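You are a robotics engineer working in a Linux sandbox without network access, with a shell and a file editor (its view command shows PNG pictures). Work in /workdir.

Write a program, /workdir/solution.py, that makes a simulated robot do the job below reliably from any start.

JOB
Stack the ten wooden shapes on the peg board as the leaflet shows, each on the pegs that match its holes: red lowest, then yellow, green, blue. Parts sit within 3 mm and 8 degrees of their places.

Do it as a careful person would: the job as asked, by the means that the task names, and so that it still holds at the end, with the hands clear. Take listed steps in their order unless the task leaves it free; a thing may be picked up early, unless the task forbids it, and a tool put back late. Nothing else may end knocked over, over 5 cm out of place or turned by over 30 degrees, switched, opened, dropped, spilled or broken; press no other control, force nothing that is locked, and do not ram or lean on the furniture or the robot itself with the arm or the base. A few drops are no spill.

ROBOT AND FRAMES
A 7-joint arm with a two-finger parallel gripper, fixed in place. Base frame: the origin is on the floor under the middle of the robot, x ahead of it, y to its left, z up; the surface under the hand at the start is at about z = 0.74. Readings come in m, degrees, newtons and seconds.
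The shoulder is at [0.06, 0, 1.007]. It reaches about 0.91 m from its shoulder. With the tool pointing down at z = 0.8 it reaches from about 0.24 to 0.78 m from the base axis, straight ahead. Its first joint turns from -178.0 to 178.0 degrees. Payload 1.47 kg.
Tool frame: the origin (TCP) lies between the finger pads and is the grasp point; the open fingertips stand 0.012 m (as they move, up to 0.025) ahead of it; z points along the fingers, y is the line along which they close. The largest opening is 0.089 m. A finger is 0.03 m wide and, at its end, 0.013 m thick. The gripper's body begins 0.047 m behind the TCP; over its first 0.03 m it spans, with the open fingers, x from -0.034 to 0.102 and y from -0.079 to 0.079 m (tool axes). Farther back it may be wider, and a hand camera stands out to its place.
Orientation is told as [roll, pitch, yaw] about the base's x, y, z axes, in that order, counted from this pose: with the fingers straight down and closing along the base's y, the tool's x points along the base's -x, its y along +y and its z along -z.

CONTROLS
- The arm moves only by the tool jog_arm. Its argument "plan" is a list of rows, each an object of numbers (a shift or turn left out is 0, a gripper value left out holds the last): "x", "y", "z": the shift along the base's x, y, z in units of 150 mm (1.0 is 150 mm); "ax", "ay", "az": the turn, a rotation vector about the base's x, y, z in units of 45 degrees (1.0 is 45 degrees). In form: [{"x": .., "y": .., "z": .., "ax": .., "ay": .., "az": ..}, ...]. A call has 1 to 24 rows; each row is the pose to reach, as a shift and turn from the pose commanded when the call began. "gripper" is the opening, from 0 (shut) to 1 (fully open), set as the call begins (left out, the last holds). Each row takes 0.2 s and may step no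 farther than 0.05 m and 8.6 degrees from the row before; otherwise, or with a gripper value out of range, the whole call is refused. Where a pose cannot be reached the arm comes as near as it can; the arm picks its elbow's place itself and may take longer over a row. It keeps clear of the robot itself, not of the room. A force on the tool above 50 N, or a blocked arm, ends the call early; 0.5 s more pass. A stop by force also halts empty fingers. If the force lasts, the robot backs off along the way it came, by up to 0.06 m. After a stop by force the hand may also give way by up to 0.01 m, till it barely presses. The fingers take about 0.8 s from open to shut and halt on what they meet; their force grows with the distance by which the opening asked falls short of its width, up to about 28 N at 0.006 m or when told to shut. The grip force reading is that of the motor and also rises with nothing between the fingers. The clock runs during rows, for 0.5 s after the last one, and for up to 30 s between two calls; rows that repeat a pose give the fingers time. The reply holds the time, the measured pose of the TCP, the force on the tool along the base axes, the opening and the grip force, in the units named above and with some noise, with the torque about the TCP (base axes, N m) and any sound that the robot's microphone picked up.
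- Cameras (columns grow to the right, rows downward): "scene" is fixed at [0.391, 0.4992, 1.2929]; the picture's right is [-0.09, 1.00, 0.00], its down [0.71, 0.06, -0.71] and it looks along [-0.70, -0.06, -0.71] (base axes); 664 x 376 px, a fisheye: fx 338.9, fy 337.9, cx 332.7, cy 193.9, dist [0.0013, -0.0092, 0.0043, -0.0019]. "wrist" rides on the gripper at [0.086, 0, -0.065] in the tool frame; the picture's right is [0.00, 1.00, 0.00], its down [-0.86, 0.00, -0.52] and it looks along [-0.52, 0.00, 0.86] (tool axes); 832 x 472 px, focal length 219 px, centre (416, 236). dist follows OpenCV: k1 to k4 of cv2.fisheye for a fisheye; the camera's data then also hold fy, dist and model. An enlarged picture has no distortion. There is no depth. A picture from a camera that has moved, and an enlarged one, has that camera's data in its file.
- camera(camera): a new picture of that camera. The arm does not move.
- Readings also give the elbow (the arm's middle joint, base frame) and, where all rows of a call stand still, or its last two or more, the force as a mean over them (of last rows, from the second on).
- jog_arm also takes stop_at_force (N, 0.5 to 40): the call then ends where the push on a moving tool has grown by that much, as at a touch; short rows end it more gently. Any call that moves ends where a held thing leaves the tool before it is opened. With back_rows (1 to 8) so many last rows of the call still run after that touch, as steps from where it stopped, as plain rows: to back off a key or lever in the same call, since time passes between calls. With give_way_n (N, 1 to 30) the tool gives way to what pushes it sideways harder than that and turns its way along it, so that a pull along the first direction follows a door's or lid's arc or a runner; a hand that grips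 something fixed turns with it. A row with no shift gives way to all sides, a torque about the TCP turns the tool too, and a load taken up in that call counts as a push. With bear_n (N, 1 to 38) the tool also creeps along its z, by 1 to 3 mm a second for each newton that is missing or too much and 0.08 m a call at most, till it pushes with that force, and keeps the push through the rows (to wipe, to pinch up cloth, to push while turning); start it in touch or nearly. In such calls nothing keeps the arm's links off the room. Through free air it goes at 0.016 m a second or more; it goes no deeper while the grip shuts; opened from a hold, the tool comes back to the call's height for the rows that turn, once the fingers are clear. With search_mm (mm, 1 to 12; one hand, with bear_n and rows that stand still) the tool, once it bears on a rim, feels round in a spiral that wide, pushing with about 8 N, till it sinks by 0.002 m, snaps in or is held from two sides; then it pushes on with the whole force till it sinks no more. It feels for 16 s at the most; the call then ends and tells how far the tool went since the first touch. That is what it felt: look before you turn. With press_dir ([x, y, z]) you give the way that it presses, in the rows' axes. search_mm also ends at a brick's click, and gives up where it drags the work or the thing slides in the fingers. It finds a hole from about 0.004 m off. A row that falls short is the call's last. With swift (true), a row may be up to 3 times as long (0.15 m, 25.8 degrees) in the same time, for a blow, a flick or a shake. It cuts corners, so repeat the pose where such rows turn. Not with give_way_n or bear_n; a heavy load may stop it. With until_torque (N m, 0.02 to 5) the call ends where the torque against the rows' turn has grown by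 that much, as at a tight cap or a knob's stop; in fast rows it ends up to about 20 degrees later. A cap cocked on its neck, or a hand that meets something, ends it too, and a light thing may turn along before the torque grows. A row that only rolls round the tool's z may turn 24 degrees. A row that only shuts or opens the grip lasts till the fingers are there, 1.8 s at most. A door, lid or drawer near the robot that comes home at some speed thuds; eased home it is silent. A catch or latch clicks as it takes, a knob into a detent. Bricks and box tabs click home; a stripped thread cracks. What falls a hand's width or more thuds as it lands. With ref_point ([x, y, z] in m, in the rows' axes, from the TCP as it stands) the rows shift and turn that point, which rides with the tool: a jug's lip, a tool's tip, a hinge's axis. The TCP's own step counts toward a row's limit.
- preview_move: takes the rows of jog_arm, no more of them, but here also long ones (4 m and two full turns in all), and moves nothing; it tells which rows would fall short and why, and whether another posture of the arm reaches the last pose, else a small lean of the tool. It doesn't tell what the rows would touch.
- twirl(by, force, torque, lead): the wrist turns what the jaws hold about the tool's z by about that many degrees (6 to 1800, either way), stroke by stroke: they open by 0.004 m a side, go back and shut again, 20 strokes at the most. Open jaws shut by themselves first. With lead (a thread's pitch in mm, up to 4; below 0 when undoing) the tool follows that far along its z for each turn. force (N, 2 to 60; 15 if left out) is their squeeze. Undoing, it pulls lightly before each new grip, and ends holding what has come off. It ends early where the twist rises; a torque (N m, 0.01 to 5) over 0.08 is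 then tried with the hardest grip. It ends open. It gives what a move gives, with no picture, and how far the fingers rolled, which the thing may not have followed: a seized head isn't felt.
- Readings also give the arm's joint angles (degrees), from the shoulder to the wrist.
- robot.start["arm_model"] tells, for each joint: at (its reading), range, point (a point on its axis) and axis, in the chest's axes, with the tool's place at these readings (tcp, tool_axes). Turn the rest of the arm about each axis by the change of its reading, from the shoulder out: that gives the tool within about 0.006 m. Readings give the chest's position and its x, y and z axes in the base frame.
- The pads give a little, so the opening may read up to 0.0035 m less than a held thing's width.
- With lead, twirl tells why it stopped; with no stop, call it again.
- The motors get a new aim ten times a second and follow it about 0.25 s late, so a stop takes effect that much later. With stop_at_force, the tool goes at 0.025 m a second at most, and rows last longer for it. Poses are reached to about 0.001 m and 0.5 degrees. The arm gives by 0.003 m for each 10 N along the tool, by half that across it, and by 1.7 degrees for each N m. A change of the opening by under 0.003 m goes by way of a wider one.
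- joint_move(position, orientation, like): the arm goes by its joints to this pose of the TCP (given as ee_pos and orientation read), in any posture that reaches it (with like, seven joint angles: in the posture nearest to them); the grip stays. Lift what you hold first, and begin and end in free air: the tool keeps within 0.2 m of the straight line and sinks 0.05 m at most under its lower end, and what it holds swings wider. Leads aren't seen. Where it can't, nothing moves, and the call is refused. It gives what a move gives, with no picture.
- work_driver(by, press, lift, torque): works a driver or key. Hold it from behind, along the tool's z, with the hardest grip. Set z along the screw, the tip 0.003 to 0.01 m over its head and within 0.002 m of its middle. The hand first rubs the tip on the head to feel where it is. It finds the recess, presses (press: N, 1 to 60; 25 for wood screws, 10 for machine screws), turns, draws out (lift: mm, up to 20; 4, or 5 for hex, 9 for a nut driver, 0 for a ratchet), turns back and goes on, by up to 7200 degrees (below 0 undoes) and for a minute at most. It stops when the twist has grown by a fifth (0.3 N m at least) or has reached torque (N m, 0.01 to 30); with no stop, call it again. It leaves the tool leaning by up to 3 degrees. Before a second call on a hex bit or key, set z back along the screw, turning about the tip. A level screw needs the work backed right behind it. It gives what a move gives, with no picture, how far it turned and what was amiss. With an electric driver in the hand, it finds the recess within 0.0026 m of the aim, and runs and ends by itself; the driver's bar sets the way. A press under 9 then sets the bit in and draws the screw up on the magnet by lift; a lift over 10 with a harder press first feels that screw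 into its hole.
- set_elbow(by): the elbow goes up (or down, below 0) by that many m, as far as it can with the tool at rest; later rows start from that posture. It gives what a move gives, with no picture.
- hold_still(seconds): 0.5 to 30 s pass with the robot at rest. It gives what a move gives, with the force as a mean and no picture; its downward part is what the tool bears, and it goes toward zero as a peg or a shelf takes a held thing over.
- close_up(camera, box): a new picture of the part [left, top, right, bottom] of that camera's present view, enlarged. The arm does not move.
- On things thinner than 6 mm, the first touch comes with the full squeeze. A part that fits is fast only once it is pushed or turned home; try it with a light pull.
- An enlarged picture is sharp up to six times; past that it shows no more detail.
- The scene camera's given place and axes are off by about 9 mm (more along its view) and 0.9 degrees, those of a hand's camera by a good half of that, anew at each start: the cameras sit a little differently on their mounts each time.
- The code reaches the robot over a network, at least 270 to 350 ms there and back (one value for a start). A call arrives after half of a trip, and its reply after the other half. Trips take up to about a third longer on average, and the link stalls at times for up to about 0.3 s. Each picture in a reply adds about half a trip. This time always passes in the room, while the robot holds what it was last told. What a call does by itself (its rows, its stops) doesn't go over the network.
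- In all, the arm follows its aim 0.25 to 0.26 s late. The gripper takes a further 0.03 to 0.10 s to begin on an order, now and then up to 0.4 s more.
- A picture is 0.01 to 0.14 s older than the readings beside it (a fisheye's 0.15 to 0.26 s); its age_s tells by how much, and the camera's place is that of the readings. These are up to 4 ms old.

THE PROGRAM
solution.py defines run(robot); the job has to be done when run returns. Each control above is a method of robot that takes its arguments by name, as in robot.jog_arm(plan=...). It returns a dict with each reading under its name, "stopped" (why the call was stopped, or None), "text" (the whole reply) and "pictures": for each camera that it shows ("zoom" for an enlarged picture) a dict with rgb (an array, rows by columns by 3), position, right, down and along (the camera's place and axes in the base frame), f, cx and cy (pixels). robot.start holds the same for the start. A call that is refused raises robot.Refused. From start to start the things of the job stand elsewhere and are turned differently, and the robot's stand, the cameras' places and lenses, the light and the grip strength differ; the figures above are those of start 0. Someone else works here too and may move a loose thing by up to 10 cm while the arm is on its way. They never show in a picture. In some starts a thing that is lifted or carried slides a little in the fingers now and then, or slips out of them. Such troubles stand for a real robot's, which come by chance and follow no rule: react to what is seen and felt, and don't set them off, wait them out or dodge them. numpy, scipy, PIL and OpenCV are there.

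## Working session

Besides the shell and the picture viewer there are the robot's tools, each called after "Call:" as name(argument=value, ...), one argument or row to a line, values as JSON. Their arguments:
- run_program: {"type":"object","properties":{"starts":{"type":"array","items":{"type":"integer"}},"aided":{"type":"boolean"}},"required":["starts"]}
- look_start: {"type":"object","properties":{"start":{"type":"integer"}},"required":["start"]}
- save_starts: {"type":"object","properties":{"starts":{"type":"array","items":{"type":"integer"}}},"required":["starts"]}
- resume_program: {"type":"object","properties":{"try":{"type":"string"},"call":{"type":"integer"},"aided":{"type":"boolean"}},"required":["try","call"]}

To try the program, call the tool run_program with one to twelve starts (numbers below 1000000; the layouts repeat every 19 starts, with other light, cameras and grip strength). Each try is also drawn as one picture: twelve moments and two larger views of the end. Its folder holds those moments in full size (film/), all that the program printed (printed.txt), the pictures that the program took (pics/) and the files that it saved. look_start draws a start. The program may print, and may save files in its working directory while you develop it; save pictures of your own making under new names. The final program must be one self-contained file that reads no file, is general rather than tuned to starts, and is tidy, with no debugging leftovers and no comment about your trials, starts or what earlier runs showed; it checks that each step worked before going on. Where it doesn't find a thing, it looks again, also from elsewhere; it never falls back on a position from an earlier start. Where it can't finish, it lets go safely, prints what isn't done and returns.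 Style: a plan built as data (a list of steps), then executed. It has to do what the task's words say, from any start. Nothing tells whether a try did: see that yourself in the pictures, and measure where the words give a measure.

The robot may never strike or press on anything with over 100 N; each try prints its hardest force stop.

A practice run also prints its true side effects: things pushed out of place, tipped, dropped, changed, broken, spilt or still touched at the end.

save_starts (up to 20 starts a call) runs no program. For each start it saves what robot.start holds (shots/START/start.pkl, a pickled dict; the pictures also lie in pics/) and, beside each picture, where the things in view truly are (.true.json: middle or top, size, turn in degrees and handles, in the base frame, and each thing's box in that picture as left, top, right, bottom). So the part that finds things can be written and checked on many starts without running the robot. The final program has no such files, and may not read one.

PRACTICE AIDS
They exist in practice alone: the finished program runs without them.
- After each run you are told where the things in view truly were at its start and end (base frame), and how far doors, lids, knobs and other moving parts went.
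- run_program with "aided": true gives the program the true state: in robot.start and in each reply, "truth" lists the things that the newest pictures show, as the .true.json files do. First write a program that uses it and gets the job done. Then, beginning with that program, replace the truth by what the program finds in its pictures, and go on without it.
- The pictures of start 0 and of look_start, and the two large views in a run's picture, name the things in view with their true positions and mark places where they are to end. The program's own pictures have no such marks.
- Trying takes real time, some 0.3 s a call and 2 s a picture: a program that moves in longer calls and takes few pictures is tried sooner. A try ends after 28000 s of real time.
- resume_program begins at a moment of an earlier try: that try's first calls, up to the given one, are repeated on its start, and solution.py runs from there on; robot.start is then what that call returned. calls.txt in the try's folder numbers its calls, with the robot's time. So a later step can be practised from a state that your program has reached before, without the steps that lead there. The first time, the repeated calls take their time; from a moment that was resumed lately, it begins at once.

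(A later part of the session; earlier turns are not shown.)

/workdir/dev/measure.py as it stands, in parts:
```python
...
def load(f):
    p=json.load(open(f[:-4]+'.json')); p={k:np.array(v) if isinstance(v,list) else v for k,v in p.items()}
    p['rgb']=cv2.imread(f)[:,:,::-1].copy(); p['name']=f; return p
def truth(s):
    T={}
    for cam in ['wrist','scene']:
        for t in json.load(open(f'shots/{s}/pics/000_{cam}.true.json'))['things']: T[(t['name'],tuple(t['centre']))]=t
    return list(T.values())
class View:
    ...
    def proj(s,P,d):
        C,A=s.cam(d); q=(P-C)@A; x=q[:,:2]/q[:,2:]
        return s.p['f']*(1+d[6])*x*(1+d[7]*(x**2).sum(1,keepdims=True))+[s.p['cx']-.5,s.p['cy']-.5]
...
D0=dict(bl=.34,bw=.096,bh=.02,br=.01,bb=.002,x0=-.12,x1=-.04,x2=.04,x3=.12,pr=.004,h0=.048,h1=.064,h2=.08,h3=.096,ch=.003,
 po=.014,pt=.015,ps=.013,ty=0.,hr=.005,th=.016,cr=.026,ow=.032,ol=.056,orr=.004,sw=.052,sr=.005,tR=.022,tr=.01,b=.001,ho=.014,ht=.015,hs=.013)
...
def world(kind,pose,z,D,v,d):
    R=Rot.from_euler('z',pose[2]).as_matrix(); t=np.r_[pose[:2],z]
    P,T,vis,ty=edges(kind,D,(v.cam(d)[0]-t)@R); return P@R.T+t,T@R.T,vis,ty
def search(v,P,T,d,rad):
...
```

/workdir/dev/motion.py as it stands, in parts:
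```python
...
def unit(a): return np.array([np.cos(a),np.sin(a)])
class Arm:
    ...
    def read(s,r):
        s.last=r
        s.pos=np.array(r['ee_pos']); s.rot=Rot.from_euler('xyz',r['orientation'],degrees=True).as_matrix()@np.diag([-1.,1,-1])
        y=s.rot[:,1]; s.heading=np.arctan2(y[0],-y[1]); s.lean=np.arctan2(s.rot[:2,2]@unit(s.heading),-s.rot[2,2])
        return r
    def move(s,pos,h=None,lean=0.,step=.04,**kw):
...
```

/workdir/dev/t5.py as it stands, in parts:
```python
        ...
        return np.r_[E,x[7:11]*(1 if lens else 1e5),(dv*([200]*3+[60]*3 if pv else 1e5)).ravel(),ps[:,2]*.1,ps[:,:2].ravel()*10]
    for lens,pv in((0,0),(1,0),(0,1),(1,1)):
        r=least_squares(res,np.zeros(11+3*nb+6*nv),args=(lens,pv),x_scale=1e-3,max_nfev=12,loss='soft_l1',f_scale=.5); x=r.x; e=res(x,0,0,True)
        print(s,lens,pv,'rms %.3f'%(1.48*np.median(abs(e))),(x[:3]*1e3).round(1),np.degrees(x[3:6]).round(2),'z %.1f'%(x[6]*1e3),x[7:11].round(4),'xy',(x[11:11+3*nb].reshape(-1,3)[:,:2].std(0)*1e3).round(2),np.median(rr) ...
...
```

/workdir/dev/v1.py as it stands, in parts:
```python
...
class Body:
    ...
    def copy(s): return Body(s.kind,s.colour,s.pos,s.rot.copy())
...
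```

```bash
cd /workdir; sed -i 's/for lens,pv in((0,0),(1,0),(0,1),(1,1)):/for lens,pv in((0,0),):/; s/max_nfev=12/max_nfev=40/; s/    if s in(0,13): print.*/    np.save(f"dev\/mount{s}.npy",x[:7])/' dev/t5.py; python3 dev/t5.py >/dev/null
cat > dev/t6.py <<'E'
import sys; sys.path.insert(0,'dev')
import measure as M
from measure import *
np.set_printoptions(suppress=True,linewidth=200)
D0.update(json.load(open('dev/dims.json'))); D0.update(x1=-.045,x2=.039,x0=-.126)
free='bl,bw,bh,br,x0,x1,x2,x3,pr,h0,h1,h2,h3,po,pt,ps,ty'.split(','); R=[]
for s in (0,1,4,6,13,15,17):
    fs=sorted(glob.glob(f'runs/004_start{s}/pics/*png'))[2:]; views=[View(load(f)) for f in fs if 'zoom' in f]
    for v in views:
        L=cv2.GaussianBlur((v.p['rgb']/np.float32(255))**2.2,(0,0),.7)*2; v.F=np.dstack([L[...,0]-L[...,1],(L[...,0]+L[...,1])/2-L[...,2],L.mean(2)*.6])*np.float32(1.5)
    m=np.load(f'dev/mount{s}.npy'); d=np.r_[m[:6],0,0]; z=.74+m[6]+.0004
    t=truth(s)[0]; x0=np.r_[t['centre'][:2],np.radians(t['yaw']),[D0[k] for k in free]]; x=x0.copy()
    for it,rad in enumerate([.004,.003,.002,.002,.0015,.0015,.001,.001]):
        J=[];E=[]
        for v in views:
            f=lambda x:world(4,x[:3],z,{**D0,**dict(zip(free,x[3:]))},v,d)
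            P,T,vis,ty=f(x); q,n,ok,sc=search(v,P,T,d,rad); ok&=vis
            res=lambda x:(((v.proj(f(x)[0],d)-q)*n).sum(1)*sc)[ok]
            e=res(x); j=np.array([(res(x+1e-6*np.eye(len(x))[i])-e)/1e-6*(i<3 or it>1) for i in range(len(x))]).T
            w=np.sqrt(np.minimum(1,.0003/sc[ok]))/(1+(e/(rad*.3))**2); J.append(j*w[:,None]); E.append(e*w)
        J=np.vstack(J); E=np.concatenate(E); x=x-np.linalg.solve(J.T@J+np.eye(len(x))*1e-3,J.T@E+1e-3*(x-x0)*(np.arange(len(x))>2))
    R.append(x[3:]*1e3); print(s,R[-1].round(1),((x-x0)[:3]*[1e3,1e3,57.3]).round(1))
print(dict(zip(free,np.median(R,0).round(2).tolist())))
E
python3 dev/t6.py
```

```text
0 [ 339.1   94.9   22.8   12.2 -126.1  -46.    37.9  125.8    4.4   30.1   65.2   81.4   97.6   13.    15.    13.     0.1] [0.4 0.1 0.5]
1 [ 338.9   95.1   23.    12.3 -125.9  -46.    37.8  125.4    4.3   45.6   63.2   80.    95.    12.8   14.9   12.9   -0.3] [-0.5 -0.5 -0.4]
4 [ 339.2   95.1   22.9   12.2 -126.   -46.    37.8  125.8    4.4   31.9   63.3   79.8   97.1   13.    15.    13.     0.1] [-0.7  0.1  0.4]
6 [ 339.2   95.2   22.4   12.2 -126.1  -45.9   37.9  125.9    4.4   49.2   62.5   80.    90.6   13.    15.    13.     0. ] [ 1.  -0.2 -0. ]
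13 [ 338.6   95.1   22.8   12.1 -126.2  -46.1   37.8  125.8    4.4   45.7   62.5   80.2   92.3   13.    15.    13.    -0.1] [ 0.1 -0.9 -0.5]
15 [ 339.    95.    22.8   12.2 -125.9  -45.9   38.1  126.     4.4   36.9   62.6   80.    96.3   13.    15.    13.    -0. ] [-0.9  1.  -0. ]
17 [ 339.8   95.3   22.2   12.2 -126.2  -46.    38.2  126.4    4.4   41.3   62.9   79.9   97.    13.    15.    13.     0. ] [-0.1 -0.3  0.2]
{'bl': 339.05, 'bw': 95.09, 'bh': 22.77, 'br': 12.23, 'x0': -126.06, 'x1': -46.0, 'x2': 37.89, 'x3': 125.81, 'pr': 4.39, 'h0': 41.3, 'h1': 62.9, 'h2': 80.0, 'h3': 96.33, 'po': 13.0, 'pt': 15.0, 'ps': 13.0, 'ty': 0.02}
```

```bash
cd /workdir; cat dev/motion.py | sed "s/        print('move'.*/        LOG.write(f\"move {np.round(pos,4)} err {np.round((s.pos-pos)*1e3,1)} {r['joint angles']} el {r['elbow']} F {r['contact_force']} w {r['grip_width']} {r['finger_force']} t {r['t']} {r['stopped']}\\\\n\"); LOG.flush()/" > solution.py; cat >> solution.py <<'E'
LOG=open('log.txt','w')
def run(robot):
    a=Arm(robot)
    def jog(d,n=1,**kw):
        p0=a.pos.copy(); r=a.read(robot.jog_arm(plan=[dict(zip('xyz',map(float,np.array(d)/.15*(k+1)/n))) for k in range(n)],**kw))
        LOG.write(f"jog {d} got {np.round((a.pos-p0)*1e3,1)} pos {a.pos} {r['orientation']} F {r['contact_force']} w {r['grip_width']} {r['finger_force']} t {r['t']} {r['stopped']} {[k for k in r if k not in robot.start]}\n"); LOG.flush(); return r
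    c=np.array([.433,.154]); yaw=np.radians(-90.6); ex=unit(yaw); h=yaw+np.pi
    a.move([.55,.154,.95]); a.move([.55,.154,.95],0.); a.move([.55,.154,.95],np.radians(170))
    r=a.read(robot.set_elbow(by=.3)); LOG.write(r['text']+'\n')
    a.move([.5,.154,.90],np.radians(0),0); a.move([.38,.028,.86],np.radians(0),np.radians(-15))
    robot.close_up(camera='wrist',box=[346,130,486,210]);robot.camera(camera='wrist')
    a.move([.38,.028,.88],np.radians(0))
    # triangle at 0.511,-0.235 yaw 156
    h=np.radians(156-120); p=np.array([.511,-.235])-.00575*unit(np.radians(246))+.00575*unit(h+np.pi/2)
    a.move(np.r_[p,.87],h,gripper=.8)
    robot.close_up(camera='wrist',box=[346,170,486,250])
    for d in ([0,0,-.01],[0,0,-.01],[0,0,-.01],[.001,0,0],[.001,0,0],[-.001,0,0],[0,.0005,0],[0,.0005,0],[0,-.0005,0],[0,0,0],[0,0,0],[0,0,-.01],[0,0,-.01],[0,0,.01],[0,0,-.01]): jog(d)
    a.move(np.r_[p,.78],h); jog([0,0,-.03],6,stop_at_force=5); jog([0,0,0],3)
    a.move(np.r_[p,.7645],h); jog([0,0,0],1,gripper=0); jog([0,0,0],2)
    robot.close_up(camera='wrist',box=[326,270,506,372])
    a.move(np.r_[p,.88],h)
    robot.close_up(camera='wrist',box=[326,270,506,372])
    a.move(np.r_[c+.038*ex+.00575*unit(yaw+np.pi/2),.88],yaw+np.pi)
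    robot.close_up(camera='wrist',box=[326,270,506,372]); robot.camera(camera='wrist'); robot.close_up(camera='wrist',box=[216,130,616,357])
E

```

```text
(no output)
```

Call:
run_program(
  starts=[4],
)

```text
start 4: the program ran to its end; ended at 63 s after 42 calls; force stops 0; side effects: shape green triangle is still touched; picture: runs/005_start4/film.png
truly, at the start (base frame, m): peg board middle [0.433, 0.154, 0.788], turned -91.0 degrees; wooden circle middle [0.33, 0.251, 0.748], turned 160.0 degrees; wooden oblong middle [0.342, 0.128, 0.748], turned 172.0 degrees; wooden oblong middle [0.473, 0.403, 0.748], turned -52.0 degrees; wooden triangle middle [0.739, -0.063, 0.748], turned -145.0 degrees; wooden triangle middle [0.544, 0.556, 0.748], turned 74.0 degrees; wooden triangle middle [0.511, -0.235, 0.748], turned 156.0 degrees; wooden square middle [0.64, 0.332, 0.748], turned -2.0 degrees; wooden square middle [0.62, 0.025, 0.748], turned -170.0 degrees; wooden square middle [0.393, -0.136, 0.748], turned 123.0 degrees; wooden square middle [0.495, -0.089, 0.748], turned -164.0 degrees
truly, at the end (base frame, m): peg board middle [0.433, 0.154, 0.788], turned -91.0 degrees; wooden circle middle [0.33, 0.251, 0.748], turned 160.0 degrees; wooden oblong middle [0.342, 0.128, 0.748], turned 172.0 degrees; wooden oblong middle [0.473, 0.403, 0.748], turned -52.0 degrees; wooden triangle middle [0.739, -0.063, 0.748], turned -145.0 degrees; wooden triangle middle [0.544, 0.556, 0.748], turned 74.0 degrees; wooden triangle middle [0.447, 0.112, 0.866], turned -151.0 degrees; wooden square middle [0.64, 0.332, 0.748], turned -2.0 degrees; wooden square middle [0.62, 0.025, 0.748], turned -170.0 degrees; wooden square middle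 [0.393, -0.136, 0.748], turned 123.0 degrees; wooden square middle [0.495, -0.089, 0.748], turned -164.0 degrees; shape stacker leaflet middle [0.809, 0.224, 0.873], turned -92.0 degrees
```

```bash
cd /workdir; ls; ls dev runs/005_start4 runs/005_start4/pics; cat runs/005_start4/log.txt | cut -c1-400; cat solution.py
```

```text
dev
pics
runs
shots
solution.py
start0
dev:
a.png
colstats.py
dims.json
m_scene.png
m_wrist.png
measure.py
mont.py
motion.py
mount0.npy
mount1.npy
mount13.npy
mount15.npy
mount17.npy
mount4.npy
mount6.npy
obs0.pkl
obs1.pkl
obs13.pkl
obs15.pkl
obs17.pkl
obs4.pkl
obs6.pkl
t1.py
t2.py
t3.py
t4.py
t5.py
t6.py
top.py
v1.py

runs/005_start4:
calls.txt
film
film.png
log.txt
pics
printed.txt
solution.py

runs/005_start4/pics:
000_scene.json
000_scene.png
000_wrist.json
000_wrist.png
013_zoom.json
013_zoom.png
014_wrist.json
014_wrist.png
018_zoom.json
018_zoom.png
045_zoom.json
045_zoom.png
047_zoom.json
047_zoom.png
050_zoom.json
050_zoom.png
051_wrist.json
051_wrist.png
052_zoom.json
052_zoom.png
move [0.55  0.154 0.95 ] err [ 0.3 -0.7 -0.1] [68.1, 15.6, -55.6, 108.1, 14.4, 63.9, -172.7] el [0.139, 0.0824, 1.2823] F [-0.4, -0.3, 0.2] w 0.0887 0.0 t 2.1 None
move [0.55  0.154 0.95 ] err [0.1 0.1 0.1] [85.7, 41.4, -86.5, 105.7, 43.0, 76.1, -12.4] el [0.1273, 0.1934, 1.2231] F [0.2, 0.0, 0.7] w 0.0887 0.0 t 8.8 None
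move [0.55  0.154 0.95 ] err [ 0.4 -1.4  0.1] [69.2, 15.8, -57.0, 108.2, 14.8, 63.9, -163.4] el [0.1398, 0.0858, 1.2834] F [0.2, -0.1, 0.0] w 0.0887 0.0 t 15.0 None
t: 16.4
ee_pos: [0.5503, 0.1531, 0.9501]
orientation: [0.0, 0.1, -10.1]
contact_force: [-0.2, 0.5, 0.2]
moment: [0.01, 0.01, -0.02]
grip_width: 0.0887
finger_force: 0.1
joint angles: [56.3, 12.2, -42.0, 108.3, 9.1, 62.9, -159.1]
elbow: [0.143, 0.065, 1.2834]
out of reach, approached as far as the arm can: row 1
chest position: [-0.0, -0.0002, 1.0071]
chest axes: [[1.0, 0.0, 0.0], [0.0, 1.0, 0.0], [0.0, 0.0, 1.0]]
move [0.5   0.154 0.9  ] err [0.  0.  0.3] [77.4, 7.7, -59.5, 123.6, 8.1, 52.9, 13.4] el [0.1173, 0.0536, 1.2942] F [-0.7, 0.0, -0.4] w 0.0887 0.1 t 22.6 None
move [0.38  0.028 0.86 ] err [-0.7 -0.8 -0.9] [67.6, -16.3, -62.4, 142.2, -14.1, 61.5, 16.4] el [0.0807, -0.0703, 1.296] F [-0.5, -0.8, -0.3] w 0.0887 0.1 t 24.6 None
move [0.38  0.028 0.88 ] err [0.7 0.5 0.5] [53.9, -32.5, -48.7, 152.6, -29.7, 53.9, 28.5] el [0.0162, -0.1296, 1.2744] F [-0.8, 0.8, -0.1] w 0.0887 0.0 t 27.2 None
move [ 0.51   -0.2251  0.87  ] err [ 0.2 -0.4 -0.3] [89.3, -35.1, -107.4, 115.3, -39.4, 59.7, -34.9] el [0.1103, -0.1797, 1.2377] F [0.6, 0.5, -1.0] w 0.0707 0.0 t 29.8 None
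jog [0, 0, -0.01] got [ -0.4   1.  -10.3] pos [ 0.5098 -0.2245  0.8594] [0.0, 0.0, -144.4] F [0.7, 0.1, 1.4] w 0.0707 0.1 t 31.7 None ["joints allow a turn about the tool's z of"]
jog [0, 0, -0.01] got [  0.6  -0.2 -10.1] pos [ 0.5104 -0.2247  0.8493] [0.0, 0.0, -144.3] F [0.7, 0.7, 0.1] w 0.0707 0.1 t 32.7 None ["joints allow a turn about the tool's z of"]
jog [0, 0, -0.01] got [-0.4 -0.2 -9.3] pos [ 0.51   -0.2249  0.84  ] [0.0, 0.0, -144.3] F [-0.2, -0.3, 0.5] w 0.0707 0.1 t 33.8 None ["joints allow a turn about the tool's z of"]
jog [0.001, 0, 0] got [ 1.3 -0.1  0.1] pos [ 0.5113 -0.225   0.8401] [0.1, 0.0, -144.3] F [0.0, 0.2, 0.3] w 0.0707 0.1 t 34.9 None ["joints allow a turn about the tool's z of"]
jog [0.001, 0, 0] got [ 1.2 -0.2  0.2] pos [ 0.5125 -0.2252  0.8403] [0.1, 0.0, -144.4] F [0.3, 0.2, -0.2] w 0.0707 0.1 t 35.9 None ["joints allow a turn about the tool's z of"]
jog [-0.001, 0, 0] got [-1.3  0.2 -0.3] pos [ 0.5112 -0.225   0.84  ] [0.1, 0.0, -144.3] F [-0.5, -0.2, -0.5] w 0.0707 0.2 t 37.0 None ["joints allow a turn about the tool's z of"]
jog [0, 0.0005, 0] got [ 0.  -0.1  0.1] pos [ 0.5112 -0.2251  0.8401] [0.1, 0.0, -144.4] F [0.1, -1.0, -0.2] w 0.0707 0.0 t 38.1 None ["joints allow a turn about the tool's z of"]
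jog [0, 0.0005, 0] got [0.1 1.4 0. ] pos [ 0.5113 -0.2237  0.8401] [0.1, 0.0, -144.3] F [0.8, -0.1, 0.0] w 0.0707 0.0 t 39.2 None ["joints allow a turn about the tool's z of"]
jog [0, -0.0005, 0] got [ 0.  -0.2  0. ] pos [ 0.5113 -0.2239  0.8401] [0.1, 0.0, -144.4] F [0.3, -0.3, 0.1] w 0.0707 0.1 t 40.3 None ["joints allow a turn about the tool's z of"]
jog [0, 0, 0] got [0. 0. 0.] pos [ 0.5113 -0.2239  0.8401] [0.1, 0.0, -144.4] F [0.4, 0.0, 1.0] w 0.0707 0.1 t 41.4 None ['mean force', "joints allow a turn about the tool's z of"]
jog [0, 0, 0] got [0. 0. 0.] pos [ 0.5113 -0.2239  0.8401] [0.1, 0.0, -144.4] F [-0.1, -0.1, 0.6] w 0.0707 0.0 t 42.4 None ['mean force', "joints allow a turn about the tool's z of"]
jog [0, 0, -0.01] got [  0.6  -0.3 -11.3] pos [ 0.5119 -0.2242  0.8288] [0.0, 0.1, -144.4] F [-0.3, 0.1, -0.1] w 0.0707 0.0 t 43.6 None ["joints allow a turn about the tool's z of"]
jog [0, 0, -0.01] got [ 0.   0.  -9.6] pos [ 0.5119 -0.2242  0.8192] [0.1, 0.0, -144.3] F [-0.7, -0.1, 0.0] w 0.0707 0.2 t 44.6 None ["joints allow a turn about the tool's z of"]
jog [0, 0, 0.01] got [-0.5  0.4 10.1] pos [ 0.5114 -0.2238  0.8293] [0.1, 0.1, -144.4] F [0.5, 0.1, -0.2] w 0.0707 0.0 t 45.7 None ["joints allow a turn about the tool's z of"]
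jog [0, 0, -0.01] got [ 0.5  0.3 -9.7] pos [ 0.5119 -0.2235  0.8196] [0.0, 0.0, -144.3] F [0.2, -0.7, 0.0] w 0.0707 0.2 t 46.8 None ["joints allow a turn about the tool's z of"]
move [ 0.51   -0.2251  0.78  ] err [-0.3 -0.2 -0.8] [96.9, -43.2, -118.9, 117.4, -50.5, 51.0, -29.0] el [0.1333, -0.2117, 1.2019] F [-0.6, -0.5, -0.1] w 0.0707 0.1 t 48.0 None
jog [0, 0, -0.03] got [ -0.7   0.  -20.9] pos [ 0.509  -0.2253  0.7583] [0.0, 0.0, -143.8] F [0.0, -0.6, 0.6] w 0.0711 0.2 t 50.1 stopped in row 6: the force on the tool changed by as much as was asked; the commanded pose now lies on the row's line, as far along as the tool got ["joints allow a turn about the tool's z of", 'stopped in row 6']
jog [0, 0, 0] got [ 0.2 -0.1  0. ] pos [ 0.5092 -0.2254  0.7583] [0.0, 0.0, -143.8] F [0.3, 0.7, 0.5] w 0.0711 0.1 t 51.6 None ['mean force', "joints allow a turn about the tool's z of"]
move [ 0.51   -0.2251  0.7645] err [ 0.  -0.5  0.6] [98.0, -44.8, -120.6, 117.3, -52.5, 49.8, -27.9] el [0.1354, -0.213, 1.195] F [0.6, -0.3, 0.3] w 0.0707 0.1 t 52.7 None
jog [0, 0, 0] got [ 0.   0.2 -0.1] pos [ 0.51   -0.2254  0.765 ] [0.1, 0.0, -143.9] F [-0.1, -0.3, 0.0] w 0.0523 27.2 t 54.7 None ['mean force', "joints allow a turn about the tool's z of"]
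jog [0, 0, 0] got [0. 0. 0.] pos [ 0.51   -0.2254  0.765 ] [0.1, 0.0, -143.9] F [0.8, 0.9, -0.8] w 0.0523 28.0 t 56.0 None ['mean force', "joints allow a turn about the tool's z of"]
move [ 0.51   -0.2251  0.88  ] err [-0.6 -0.3  0.2] [87.5, -35.7, -104.7, 114.7, -39.9, 61.6, -34.9] el [0.1038, -0.181, 1.2355] F [0.5, -0.5, 1.2] w 0.0523 27.0 t 58.3 None
move [0.4384 0.1159 0.88  ] err [-0.4  0.1 -1.2] [97.3, -31.1, -76.7, 137.8, -36.9, 56.5, -43.8] el [0.13, -0.1354, 1.2637] F [-1.1, 0.9, -0.6] w 0.0523 27.5 t 61.5 None
import numpy as np
from scipy.spatial.transform import Rotation as Rot
SH=np.array([0.06,0.0])
def wrap(a,period=2*np.pi): return (a+period/2)%period-period/2
def az(p): return np.arctan2(p[1]-SH[1],p[0]-SH[0])
def hand_rot(h,lean=0.): return Rot.from_euler('yz',[-lean,h]).as_matrix()@np.diag([1.,-1,-1])
def unit(a): return np.array([np.cos(a),np.sin(a)])
class Arm:
    def __init__(s,robot):
        s.robot=robot; s.read(robot.start)
    def read(s,r):
        s.last=r
        s.pos=np.array(r['ee_pos']); s.rot=Rot.from_euler('xyz',r['orientation'],degrees=True).as_matrix()@np.diag([-1.,1,-1])
        y=s.rot[:,1]; s.heading=np.arctan2(y[0],-y[1]); s.lean=np.arctan2(s.rot[:2,2]@unit(s.heading),-s.rot[2,2])
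        return r
    def move(s,pos,h=None,lean=0.,step=.04,**kw):
        pos=np.array(pos,float); h=s.heading if h is None else h
        w0=wrap(s.heading-az(s.pos)); w1=wrap(h-az(pos)); p0=s.pos.copy(); l0=s.lean
        n=1
        while True:
            P=[];R=[]
            for k in range(n+1):
                u=k/n; p=p0+(pos-p0)*u; P.append(p); R.append(hand_rot(az(p)+w0+(w1-w0)*u,l0+(lean-l0)*u))
            if np.linalg.norm(pos-p0)/n<=step and max(Rot.from_matrix(R[i+1]@R[i].T).magnitude() for i in range(n))<np.radians(7.8): break
            n+=1
        P=P[1:];R=R[1:]
        for i in range(0,n,20):
            rows=[dict(zip(['x','y','z','ax','ay','az'],map(float,np.r_[(p-s.pos)/.15,Rot.from_matrix(r@s.rot.T).as_rotvec()/(np.pi/4)]))) for p,r in zip(P[i:i+20],R[i:i+20])]
            r=s.read(s.robot.jog_arm(plan=rows,**kw))
            if r['stopped']: break
        LOG.write(f"move {np.round(pos,4)} err {np.round((s.pos-pos)*1e3,1)} {r['joint angles']} el {r['elbow']} F {r['contact_force']} w {r['grip_width']} {r['finger_force']} t {r['t']} {r['stopped']}\n"); LOG.flush()
        return r
LOG=open('log.txt','w')
def run(robot):
    a=Arm(robot)
    def jog(d,n=1,**kw):
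        p0=a.pos.copy(); r=a.read(robot.jog_arm(plan=[dict(zip('xyz',map(float,np.array(d)/.15*(k+1)/n))) for k in range(n)],**kw))
        LOG.write(f"jog {d} got {np.round((a.pos-p0)*1e3,1)} pos {a.pos} {r['orientation']} F {r['contact_force']} w {r['grip_width']} {r['finger_force']} t {r['t']} {r['stopped']} {[k for k in r if k not in robot.start]}\n"); LOG.flush(); return r
    c=np.array([.433,.154]); yaw=np.radians(-90.6); ex=unit(yaw); h=yaw+np.pi
    a.move([.55,.154,.95]); a.move([.55,.154,.95],0.); a.move([.55,.154,.95],np.radians(170))
    r=a.read(robot.set_elbow(by=.3)); LOG.write(r['text']+'\n')
    a.move([.5,.154,.90],np.radians(0),0); a.move([.38,.028,.86],np.radians(0),np.radians(-15))
    robot.close_up(camera='wrist',box=[346,130,486,210]);robot.camera(camera='wrist')
    a.move([.38,.028,.88],np.radians(0))
    # triangle at 0.511,-0.235 yaw 156
    h=np.radians(156-120); p=np.array([.511,-.235])-.00575*unit(np.radians(246))+.00575*unit(h+np.pi/2)
    a.move(np.r_[p,.87],h,gripper=.8)
    robot.close_up(camera='wrist',box=[346,170,486,250])
    for d in ([0,0,-.01],[0,0,-.01],[0,0,-.01],[.001,0,0],[.001,0,0],[-.001,0,0],[0,.0005,0],[0,.0005,0],[0,-.0005,0],[0,0,0],[0,0,0],[0,0,-.01],[0,0,-.01],[0,0,.01],[0,0,-.01]): jog(d)
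    a.move(np.r_[p,.78],h); jog([0,0,-.03],6,stop_at_force=5); jog([0,0,0],3)
    a.move(np.r_[p,.7645],h); jog([0,0,0],1,gripper=0); jog([0,0,0],2)
    robot.close_up(camera='wrist',box=[326,270,506,372])
    a.move(np.r_[p,.88],h)
    robot.close_up(camera='wrist',box=[326,270,506,372])
    a.move(np.r_[c+.038*ex+.00575*unit(yaw+np.pi/2),.88],yaw+np.pi)
    robot.close_up(camera='wrist',box=[326,270,506,372]); robot.camera(camera='wrist'); robot.close_up(camera='wrist',box=[216,130,616,357])
```

```bash
cd /workdir/dev; cat v1.py; cat motion.py
```

```text
import cv2, numpy as np
from scipy.spatial.transform import Rotation as Rot
GAMMA=[2.2]
SHOULDER=np.array([.06,0.])
CIRCLE,OBLONG,TRIANGLE,SQUARE,BOARD=range(5)
THICK=.016; BOARD_THICK=.022; HOLE_R=.005; PEG_R=.004
STATION_X=[-.126,-.045,.039,.126]
def ring(r,n,start=np.pi/2):
    a=start+np.arange(n)*2*np.pi/n; return r*np.c_[np.cos(a),np.sin(a)]
def rect(w,h): return np.array([[-1,-1],[1,-1],[1,1],[-1,1]])*[w/2,h/2]
def outline(core,r,step):
    P=[];N=[]
    for a,b,c in zip(core,np.roll(core,-1,0),np.roll(core,-2,0)):
        a0=np.arctan2(*(b-a)[::-1])-np.pi/2; turn=(np.arctan2(*(c-b)[::-1])-np.pi/2-a0)%(2*np.pi)
        m=int(round(np.linalg.norm(b-a)/step)); k=max(3,int(round(r*turn/step)))
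        for u in (np.arange(m)+.5)/m: N.append([np.cos(a0),np.sin(a0)]); P.append(a+(b-a)*u)
        for u in (np.arange(k)+.5)/k: N.append([np.cos(a0+turn*u),np.sin(a0+turn*u)]); P.append(b)
    return np.array(P)+r*np.array(N),np.array(N)
HOLES=[np.zeros((1,2)),ring(.013,2),ring(.015,3),rect(.026,.026)]
OUT=[(ring(.026,48),ring(1,48)),outline(rect(.022,.046),.005,.0035),outline(ring(.023,3),.008,.0035),outline(rect(.042,.042),.005,.0035),outline(rect(.316,.072),.012,.006)]
SYM=[2*np.pi,np.pi,2*np.pi/3,np.pi/2]
HUE={'red':(-25,20,.3),'yellow':(38,65,.5),'green':(90,165,.25),'blue':(205,250,.3),'wood':(20,50,.25)}
TINT={'red':[.8,-.35,-.45],'yellow':[.48,.33,-.81],'green':[-.6,.78,-.18],'blue':[-.6,-.18,.78],'wood':[.6,.18,-.78]}
KINDS={'red':[0,1,2,3],'yellow':[1,2,3],'green':[2,3],'blue':[3]}
def rz(a): c,s=np.cos(a),np.sin(a); return np.array([[c,-s,0],[s,c,0],[0,0,1.]])
def lift(p,z): return np.c_[p,np.broadcast_to(z,len(p))]
class Body:
    def __init__(s,kind,colour,pos,rot): s.kind,s.colour,s.pos,s.rot=kind,colour,np.array(pos,float),rot; s.score=0
    @property
    def yaw(s): return np.arctan2(s.rot[1,0],s.rot[0,0])
    def world(s,P): return P@s.rot.T+s.pos
    def copy(s): return Body(s.kind,s.colour,s.pos,s.rot.copy())
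    def corners(s):
        p=OUT[s.kind][0]; return s.world(np.r_[lift(p,0),lift(p,BOARD_THICK if s.kind==BOARD else THICK)])
class View:
    def __init__(s,pic,mount,gain):
        s.pic=pic; u,_,vt=np.linalg.svd(np.array([pic['right'],pic['down'],pic['along']]).T); s.axes0=u@vt
        s.f=pic['f']; s.c=np.array([pic['cx'],pic['cy']])-.5; s.set_mount(mount)
        s.lin=cv2.GaussianBlur((pic['rgb']*np.float32(gain)/np.float32(255))**np.float32(GAMMA[0]),(0,0),.6); s.rgb=255*s.lin**np.float32(1/GAMMA[0])
        s.log=np.log(s.rgb+30); s.hsv=cv2.cvtColor(s.rgb/255,cv2.COLOR_RGB2HSV); s.size=np.array(s.rgb.shape[1::-1])
    def set_mount(s,m): s.pos=s.pic['position']+s.axes0@m[:3]; s.axes=s.axes0@Rot.from_rotvec(m[3:6]).as_matrix()
    def project(s,P): q=(P-s.pos)@s.axes; return s.f*q[...,:2]/np.maximum(q[...,2:],1e-3)+s.c
    def on_plane(s,uv,z):
        d=lift((uv-s.c)/s.f,1.)@s.axes.T; return s.pos+d*((z-s.pos[2])/np.minimum(d[:,2],-1e-3))[:,None]
    def inside(s,uv,m=0): return ((uv>=m)&(uv<=s.size-1-m)).all(-1)
    def sample(s,img,uv): uv=uv.astype('f4'); return cv2.remap(img,uv if uv.ndim==3 else uv[None],None,cv2.INTER_LINEAR,borderMode=cv2.BORDER_REPLICATE).reshape(uv.shape[:-1]+img.shape[2:])
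    def mask(s,c):
        lo,hi,sat=HUE[c]; h,sa,v=cv2.split(s.hsv)
        m=((h-lo)%360<hi-lo)&(sa>sat)&(sa*v>.05)
        if c=='wood': m&=sa<.62
        return m.astype('u1')
def table_gain(pic):
    v=View(pic,np.zeros(6),1); g=np.mgrid[0:v.size[0]:4,0:v.size[1]:4].reshape(2,-1).T
    r=np.linalg.norm(v.on_plane(g,.74)[:,:2]-SHOULDER,axis=1); hsv=v.hsv[g[:,1],g[:,0]]; c=v.rgb[g[:,1],g[:,0]]
    c=c[(r>.35)&(r<.75)&(hsv[:,1]<.35)&(hsv[:,2]>.25)]; b=c[:,2]/c[:,0]
    c=np.median(c[b>np.percentile(b,60)],0); return c.mean()/c
SIL,HOLE,PEG=range(3)
def edges(b,eye):
    C=(eye-b.pos)@b.rot; p,n=OUT[b.kind]; h,bev=(BOARD_THICK,.002) if b.kind==BOARD else (THICK,.001)
    dn=((C[:2]-p)*n).sum(1); zc=np.where(dn>0,bev,h-bev); phi=np.arctan2(-dn,C[2]-zc)
    out=[(lift(p+bev*(np.cos(phi)-1)[:,None]*n,zc+bev*np.sin(phi)),lift(n*np.cos(phi)[:,None],np.sin(phi)),lift(n[:,::-1]*[-1,1],0),SIL)]
    if b.kind!=BOARD:
        n=ring(1,16)
        for c in HOLES[b.kind]: out.append((lift(c+HOLE_R*n,h),lift(-n,0),lift(n[:,::-1]*[-1,1],0),HOLE))
    return [np.concatenate([o[i] for o in out]) for i in range(3)]+[np.concatenate([np.full(len(o[0]),o[3]) for o in out])]
def match(v,b,reach):
    L,O,T,ty=edges(b,v.pos); P=b.world(L); p=v.project(P)
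    t=v.project(P+1e-4*T@b.rot.T)-p; t/=np.linalg.norm(t,axis=1)[:,None]+1e-12; n=t[:,::-1]*[1,-1]
    n*=np.sign(((v.project(P+1e-4*O@b.rot.T)-p)*n).sum(1))[:,None]
    scale=np.maximum((P-v.pos)@v.axes[:,2],1e-3)/v.f; R=np.clip(reach/scale,2.5,50); u=np.linspace(-1,1,29); s=R[:,None]*u
    w=np.where((ty==SIL)[:,None],TINT[b.colour],[.33]*3)
    d=np.maximum(.8,R/14)[:,None]
    def prof(img,s): return np.einsum('nsc,nc->ns',sum(v.sample(img,p[:,None]+n[:,None]*s[...,None]+k*t[:,None]) for k in(-1,0,1))/3,w)
    g=prof(v.log,s-d)-prof(v.log,s+d)
    pk=np.zeros_like(g); pk[:,1:-1]=g[:,1:-1]*((g[:,1:-1]>=g[:,2:])&(g[:,1:-1]>g[:,:-2]))
    i=(pk*np.exp(-.7*u**2)).argmax(1).clip(1,27); r=np.arange(len(p)); a,m,c=g[r,i-1],g[r,i],g[r,i+1]
    s2=s[r,i][:,None]+np.linspace(-1.75,1.75,15); g2=prof(v.lin,s2-.8)-prof(v.lin,s2+.8); j=g2.argmax(1)
    g2=np.maximum(g2-.7*g2.max(1,keepdims=True),0)+1e-12; off=(g2*s2).sum(1)/g2.sum(1)
    seen=v.inside(p,R[:,None]); ok=seen&(pk[r,i]>.04)
    return dict(L=L[ok],q=(p+n*off[:,None])[ok],n=n[ok],ty=ty[ok],off=(off*scale)[ok],scale=scale[ok],all=ty,seen=seen,ok=ok)
def residual(v,b,m):
    P=b.world(m['L']); q=(P-v.pos)@v.axes; x=q[:,:2]/q[:,2:]
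    e=((x*v.f+v.c-m['q'])*m['n']).sum(1)*q[:,2]/v.f
    return e,lift(m['n'],-(m['n']*x).sum(1))@v.axes.T,P
FLAT=[.02,.02,1e-6,1e-6,1e-6,1.]
def refine(views,b,reaches,freedom=FLAT):
    b=b.copy(); total=np.zeros(6); prior=np.diag((3e-4/np.array(freedom))**2)
    for reach in reaches:
        ms=[match(v,b,reach) for v in views]
        for _ in range(3):
            H=prior.copy(); g=prior@total
            for v,m in zip(views,ms):
                e,G,P=residual(v,b,m); J=np.c_[G,np.cross(P-b.pos,G)]; w=1/(1+(e/np.maximum(.3*reach,.5*m['scale']))**2)**2
                H+=(J.T*w)@J; g+=J.T@(w*e)
            d=-np.linalg.solve(H,g); total+=d; b.pos=b.pos+d[:3]; b.rot=Rot.from_rotvec(d[3:]).as_matrix()@b.rot
    b.matches=ms=[match(v,b,reaches[-1]) for v in views]
    sc=[]
    for ty in np.unique(ms[0]['all']):
        sc.append(sum(((abs(m['off'])<np.maximum(.0007,1.2*m['scale']))&(m['ty']==ty)).sum() for m in ms)/sum((m['all']==ty).sum() for m in ms))
    b.scores=sc; b.score=min(sc); return b
def hull(p): return cv2.convexHull(np.float32(p))
def overlap(a,b): i=cv2.intersectConvexConvex(a,b)[0]; return i/max(cv2.contourArea(a)+cv2.contourArea(b)-i,1e-9)
def centre(h): m=cv2.moments(h); return np.array([m['m10'],m['m01']])/max(m['m00'],1e-9)
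def blobs(v,c,z,lo,hi):
    m=cv2.morphologyEx(v.mask(c),cv2.MORPH_OPEN,np.ones((3,3),'u1'))
    for k in cv2.findContours(m,cv2.RETR_EXTERNAL,cv2.CHAIN_APPROX_NONE)[0]:
        if len(k)<20: continue
        P=v.on_plane(k[:,0].astype(float),z)[:,:2]; h=hull(P*1e3)
        if lo<cv2.contourArea(h)*1e-6<hi and np.linalg.norm(centre(h)/1e3-SHOULDER)<1.: yield h,P
def shadow(v,b,z): return hull(v.on_plane(v.project(b.corners()),z)[:,:2]*1e3)
def find_pieces(v,z,colours=KINDS):
    found=[]
    for c in colours:
        for h,_ in blobs(v,c,z+THICK/2,5e-4,7e-3):
            mid=centre(h)/1e3; fits=[]
            for k in KINDS[c]:
                tries=[Body(k,c,[*mid,z],rz(a)) for a in np.arange(0,SYM[k]-.01,.17 if k else 7)]
                b=max(tries,key=lambda b:overlap(h,shadow(v,b,z+THICK/2))); o=overlap(h,shadow(v,b,z+THICK/2))
                if o>.6: b=refine([v],b,[.006,.004,.002,.0015],[.02,.02,.01,1e-6,1e-6,1]); b.o=o; fits.append(b)
            if fits:
                b=max(fits,key=lambda b:b.score)
                mid=b.pos+[0,0,THICK]; b.flat=v.on_plane(v.project(mid[None]),z+THICK)[0][:2]
                found.append(b)
    return found
def find_board(v,z):
    best=None
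    for h,P in blobs(v,'wood',z+BOARD_THICK,.02,.08):
        (x,y),(w,l),a=cv2.minAreaRect(h); a=np.radians(a)+(np.pi/2 if l>w else 0)
        for dx in(-.02,0,.02):
            for dy in (-.015,0,.015):
                b=refine([v],Body(BOARD,'wood',np.r_[x/1e3,y/1e3,z]+rz(a)@[dx,dy,0],rz(a)),[.02,.012,.006,.003,.002],[.05,.05,.01,.01,.01,1])
                if best is None or b.score>best.score: best=b
    return best
import numpy as np
from scipy.spatial.transform import Rotation as Rot
SH=np.array([0.06,0.0])
def wrap(a,period=2*np.pi): return (a+period/2)%period-period/2
def az(p): return np.arctan2(p[1]-SH[1],p[0]-SH[0])
def hand_rot(h,lean=0.): return Rot.from_euler('yz',[-lean,h]).as_matrix()@np.diag([1.,-1,-1])
def unit(a): return np.array([np.cos(a),np.sin(a)])
class Arm:
    def __init__(s,robot):
        s.robot=robot; s.read(robot.start)
    def read(s,r):
        s.last=r
        s.pos=np.array(r['ee_pos']); s.rot=Rot.from_euler('xyz',r['orientation'],degrees=True).as_matrix()@np.diag([-1.,1,-1])
        y=s.rot[:,1]; s.heading=np.arctan2(y[0],-y[1]); s.lean=np.arctan2(s.rot[:2,2]@unit(s.heading),-s.rot[2,2])
        return r
    def move(s,pos,h=None,lean=0.,step=.04,**kw):
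        pos=np.array(pos,float); h=s.heading if h is None else h
        w0=wrap(s.heading-az(s.pos)); w1=wrap(h-az(pos)); p0=s.pos.copy(); l0=s.lean
        n=1
        while True:
            P=[];R=[]
            for k in range(n+1):
                u=k/n; p=p0+(pos-p0)*u; P.append(p); R.append(hand_rot(az(p)+w0+(w1-w0)*u,l0+(lean-l0)*u))
            if np.linalg.norm(pos-p0)/n<=step and max(Rot.from_matrix(R[i+1]@R[i].T).magnitude() for i in range(n))<np.radians(7.8): break
            n+=1
        P=P[1:];R=R[1:]
        for i in range(0,n,20):
            rows=[dict(zip(['x','y','z','ax','ay','az'],map(float,np.r_[(p-s.pos)/.15,Rot.from_matrix(r@s.rot.T).as_rotvec()/(np.pi/4)]))) for p,r in zip(P[i:i+20],R[i:i+20])]
            r=s.read(s.robot.jog_arm(plan=rows,**kw))
            if r['stopped']: break
        print('move',np.round(pos,4),round(np.degrees(h),1),'err mm',np.round((s.pos-pos)*1e3,1),'deg',np.round(Rot.from_matrix(s.rot@hand_rot(h,lean).T).as_rotvec(degrees=True),1),r['joint angles'],r['contact_force'],r['grip_width'],r['t'],r['stopped'])
        return r
```

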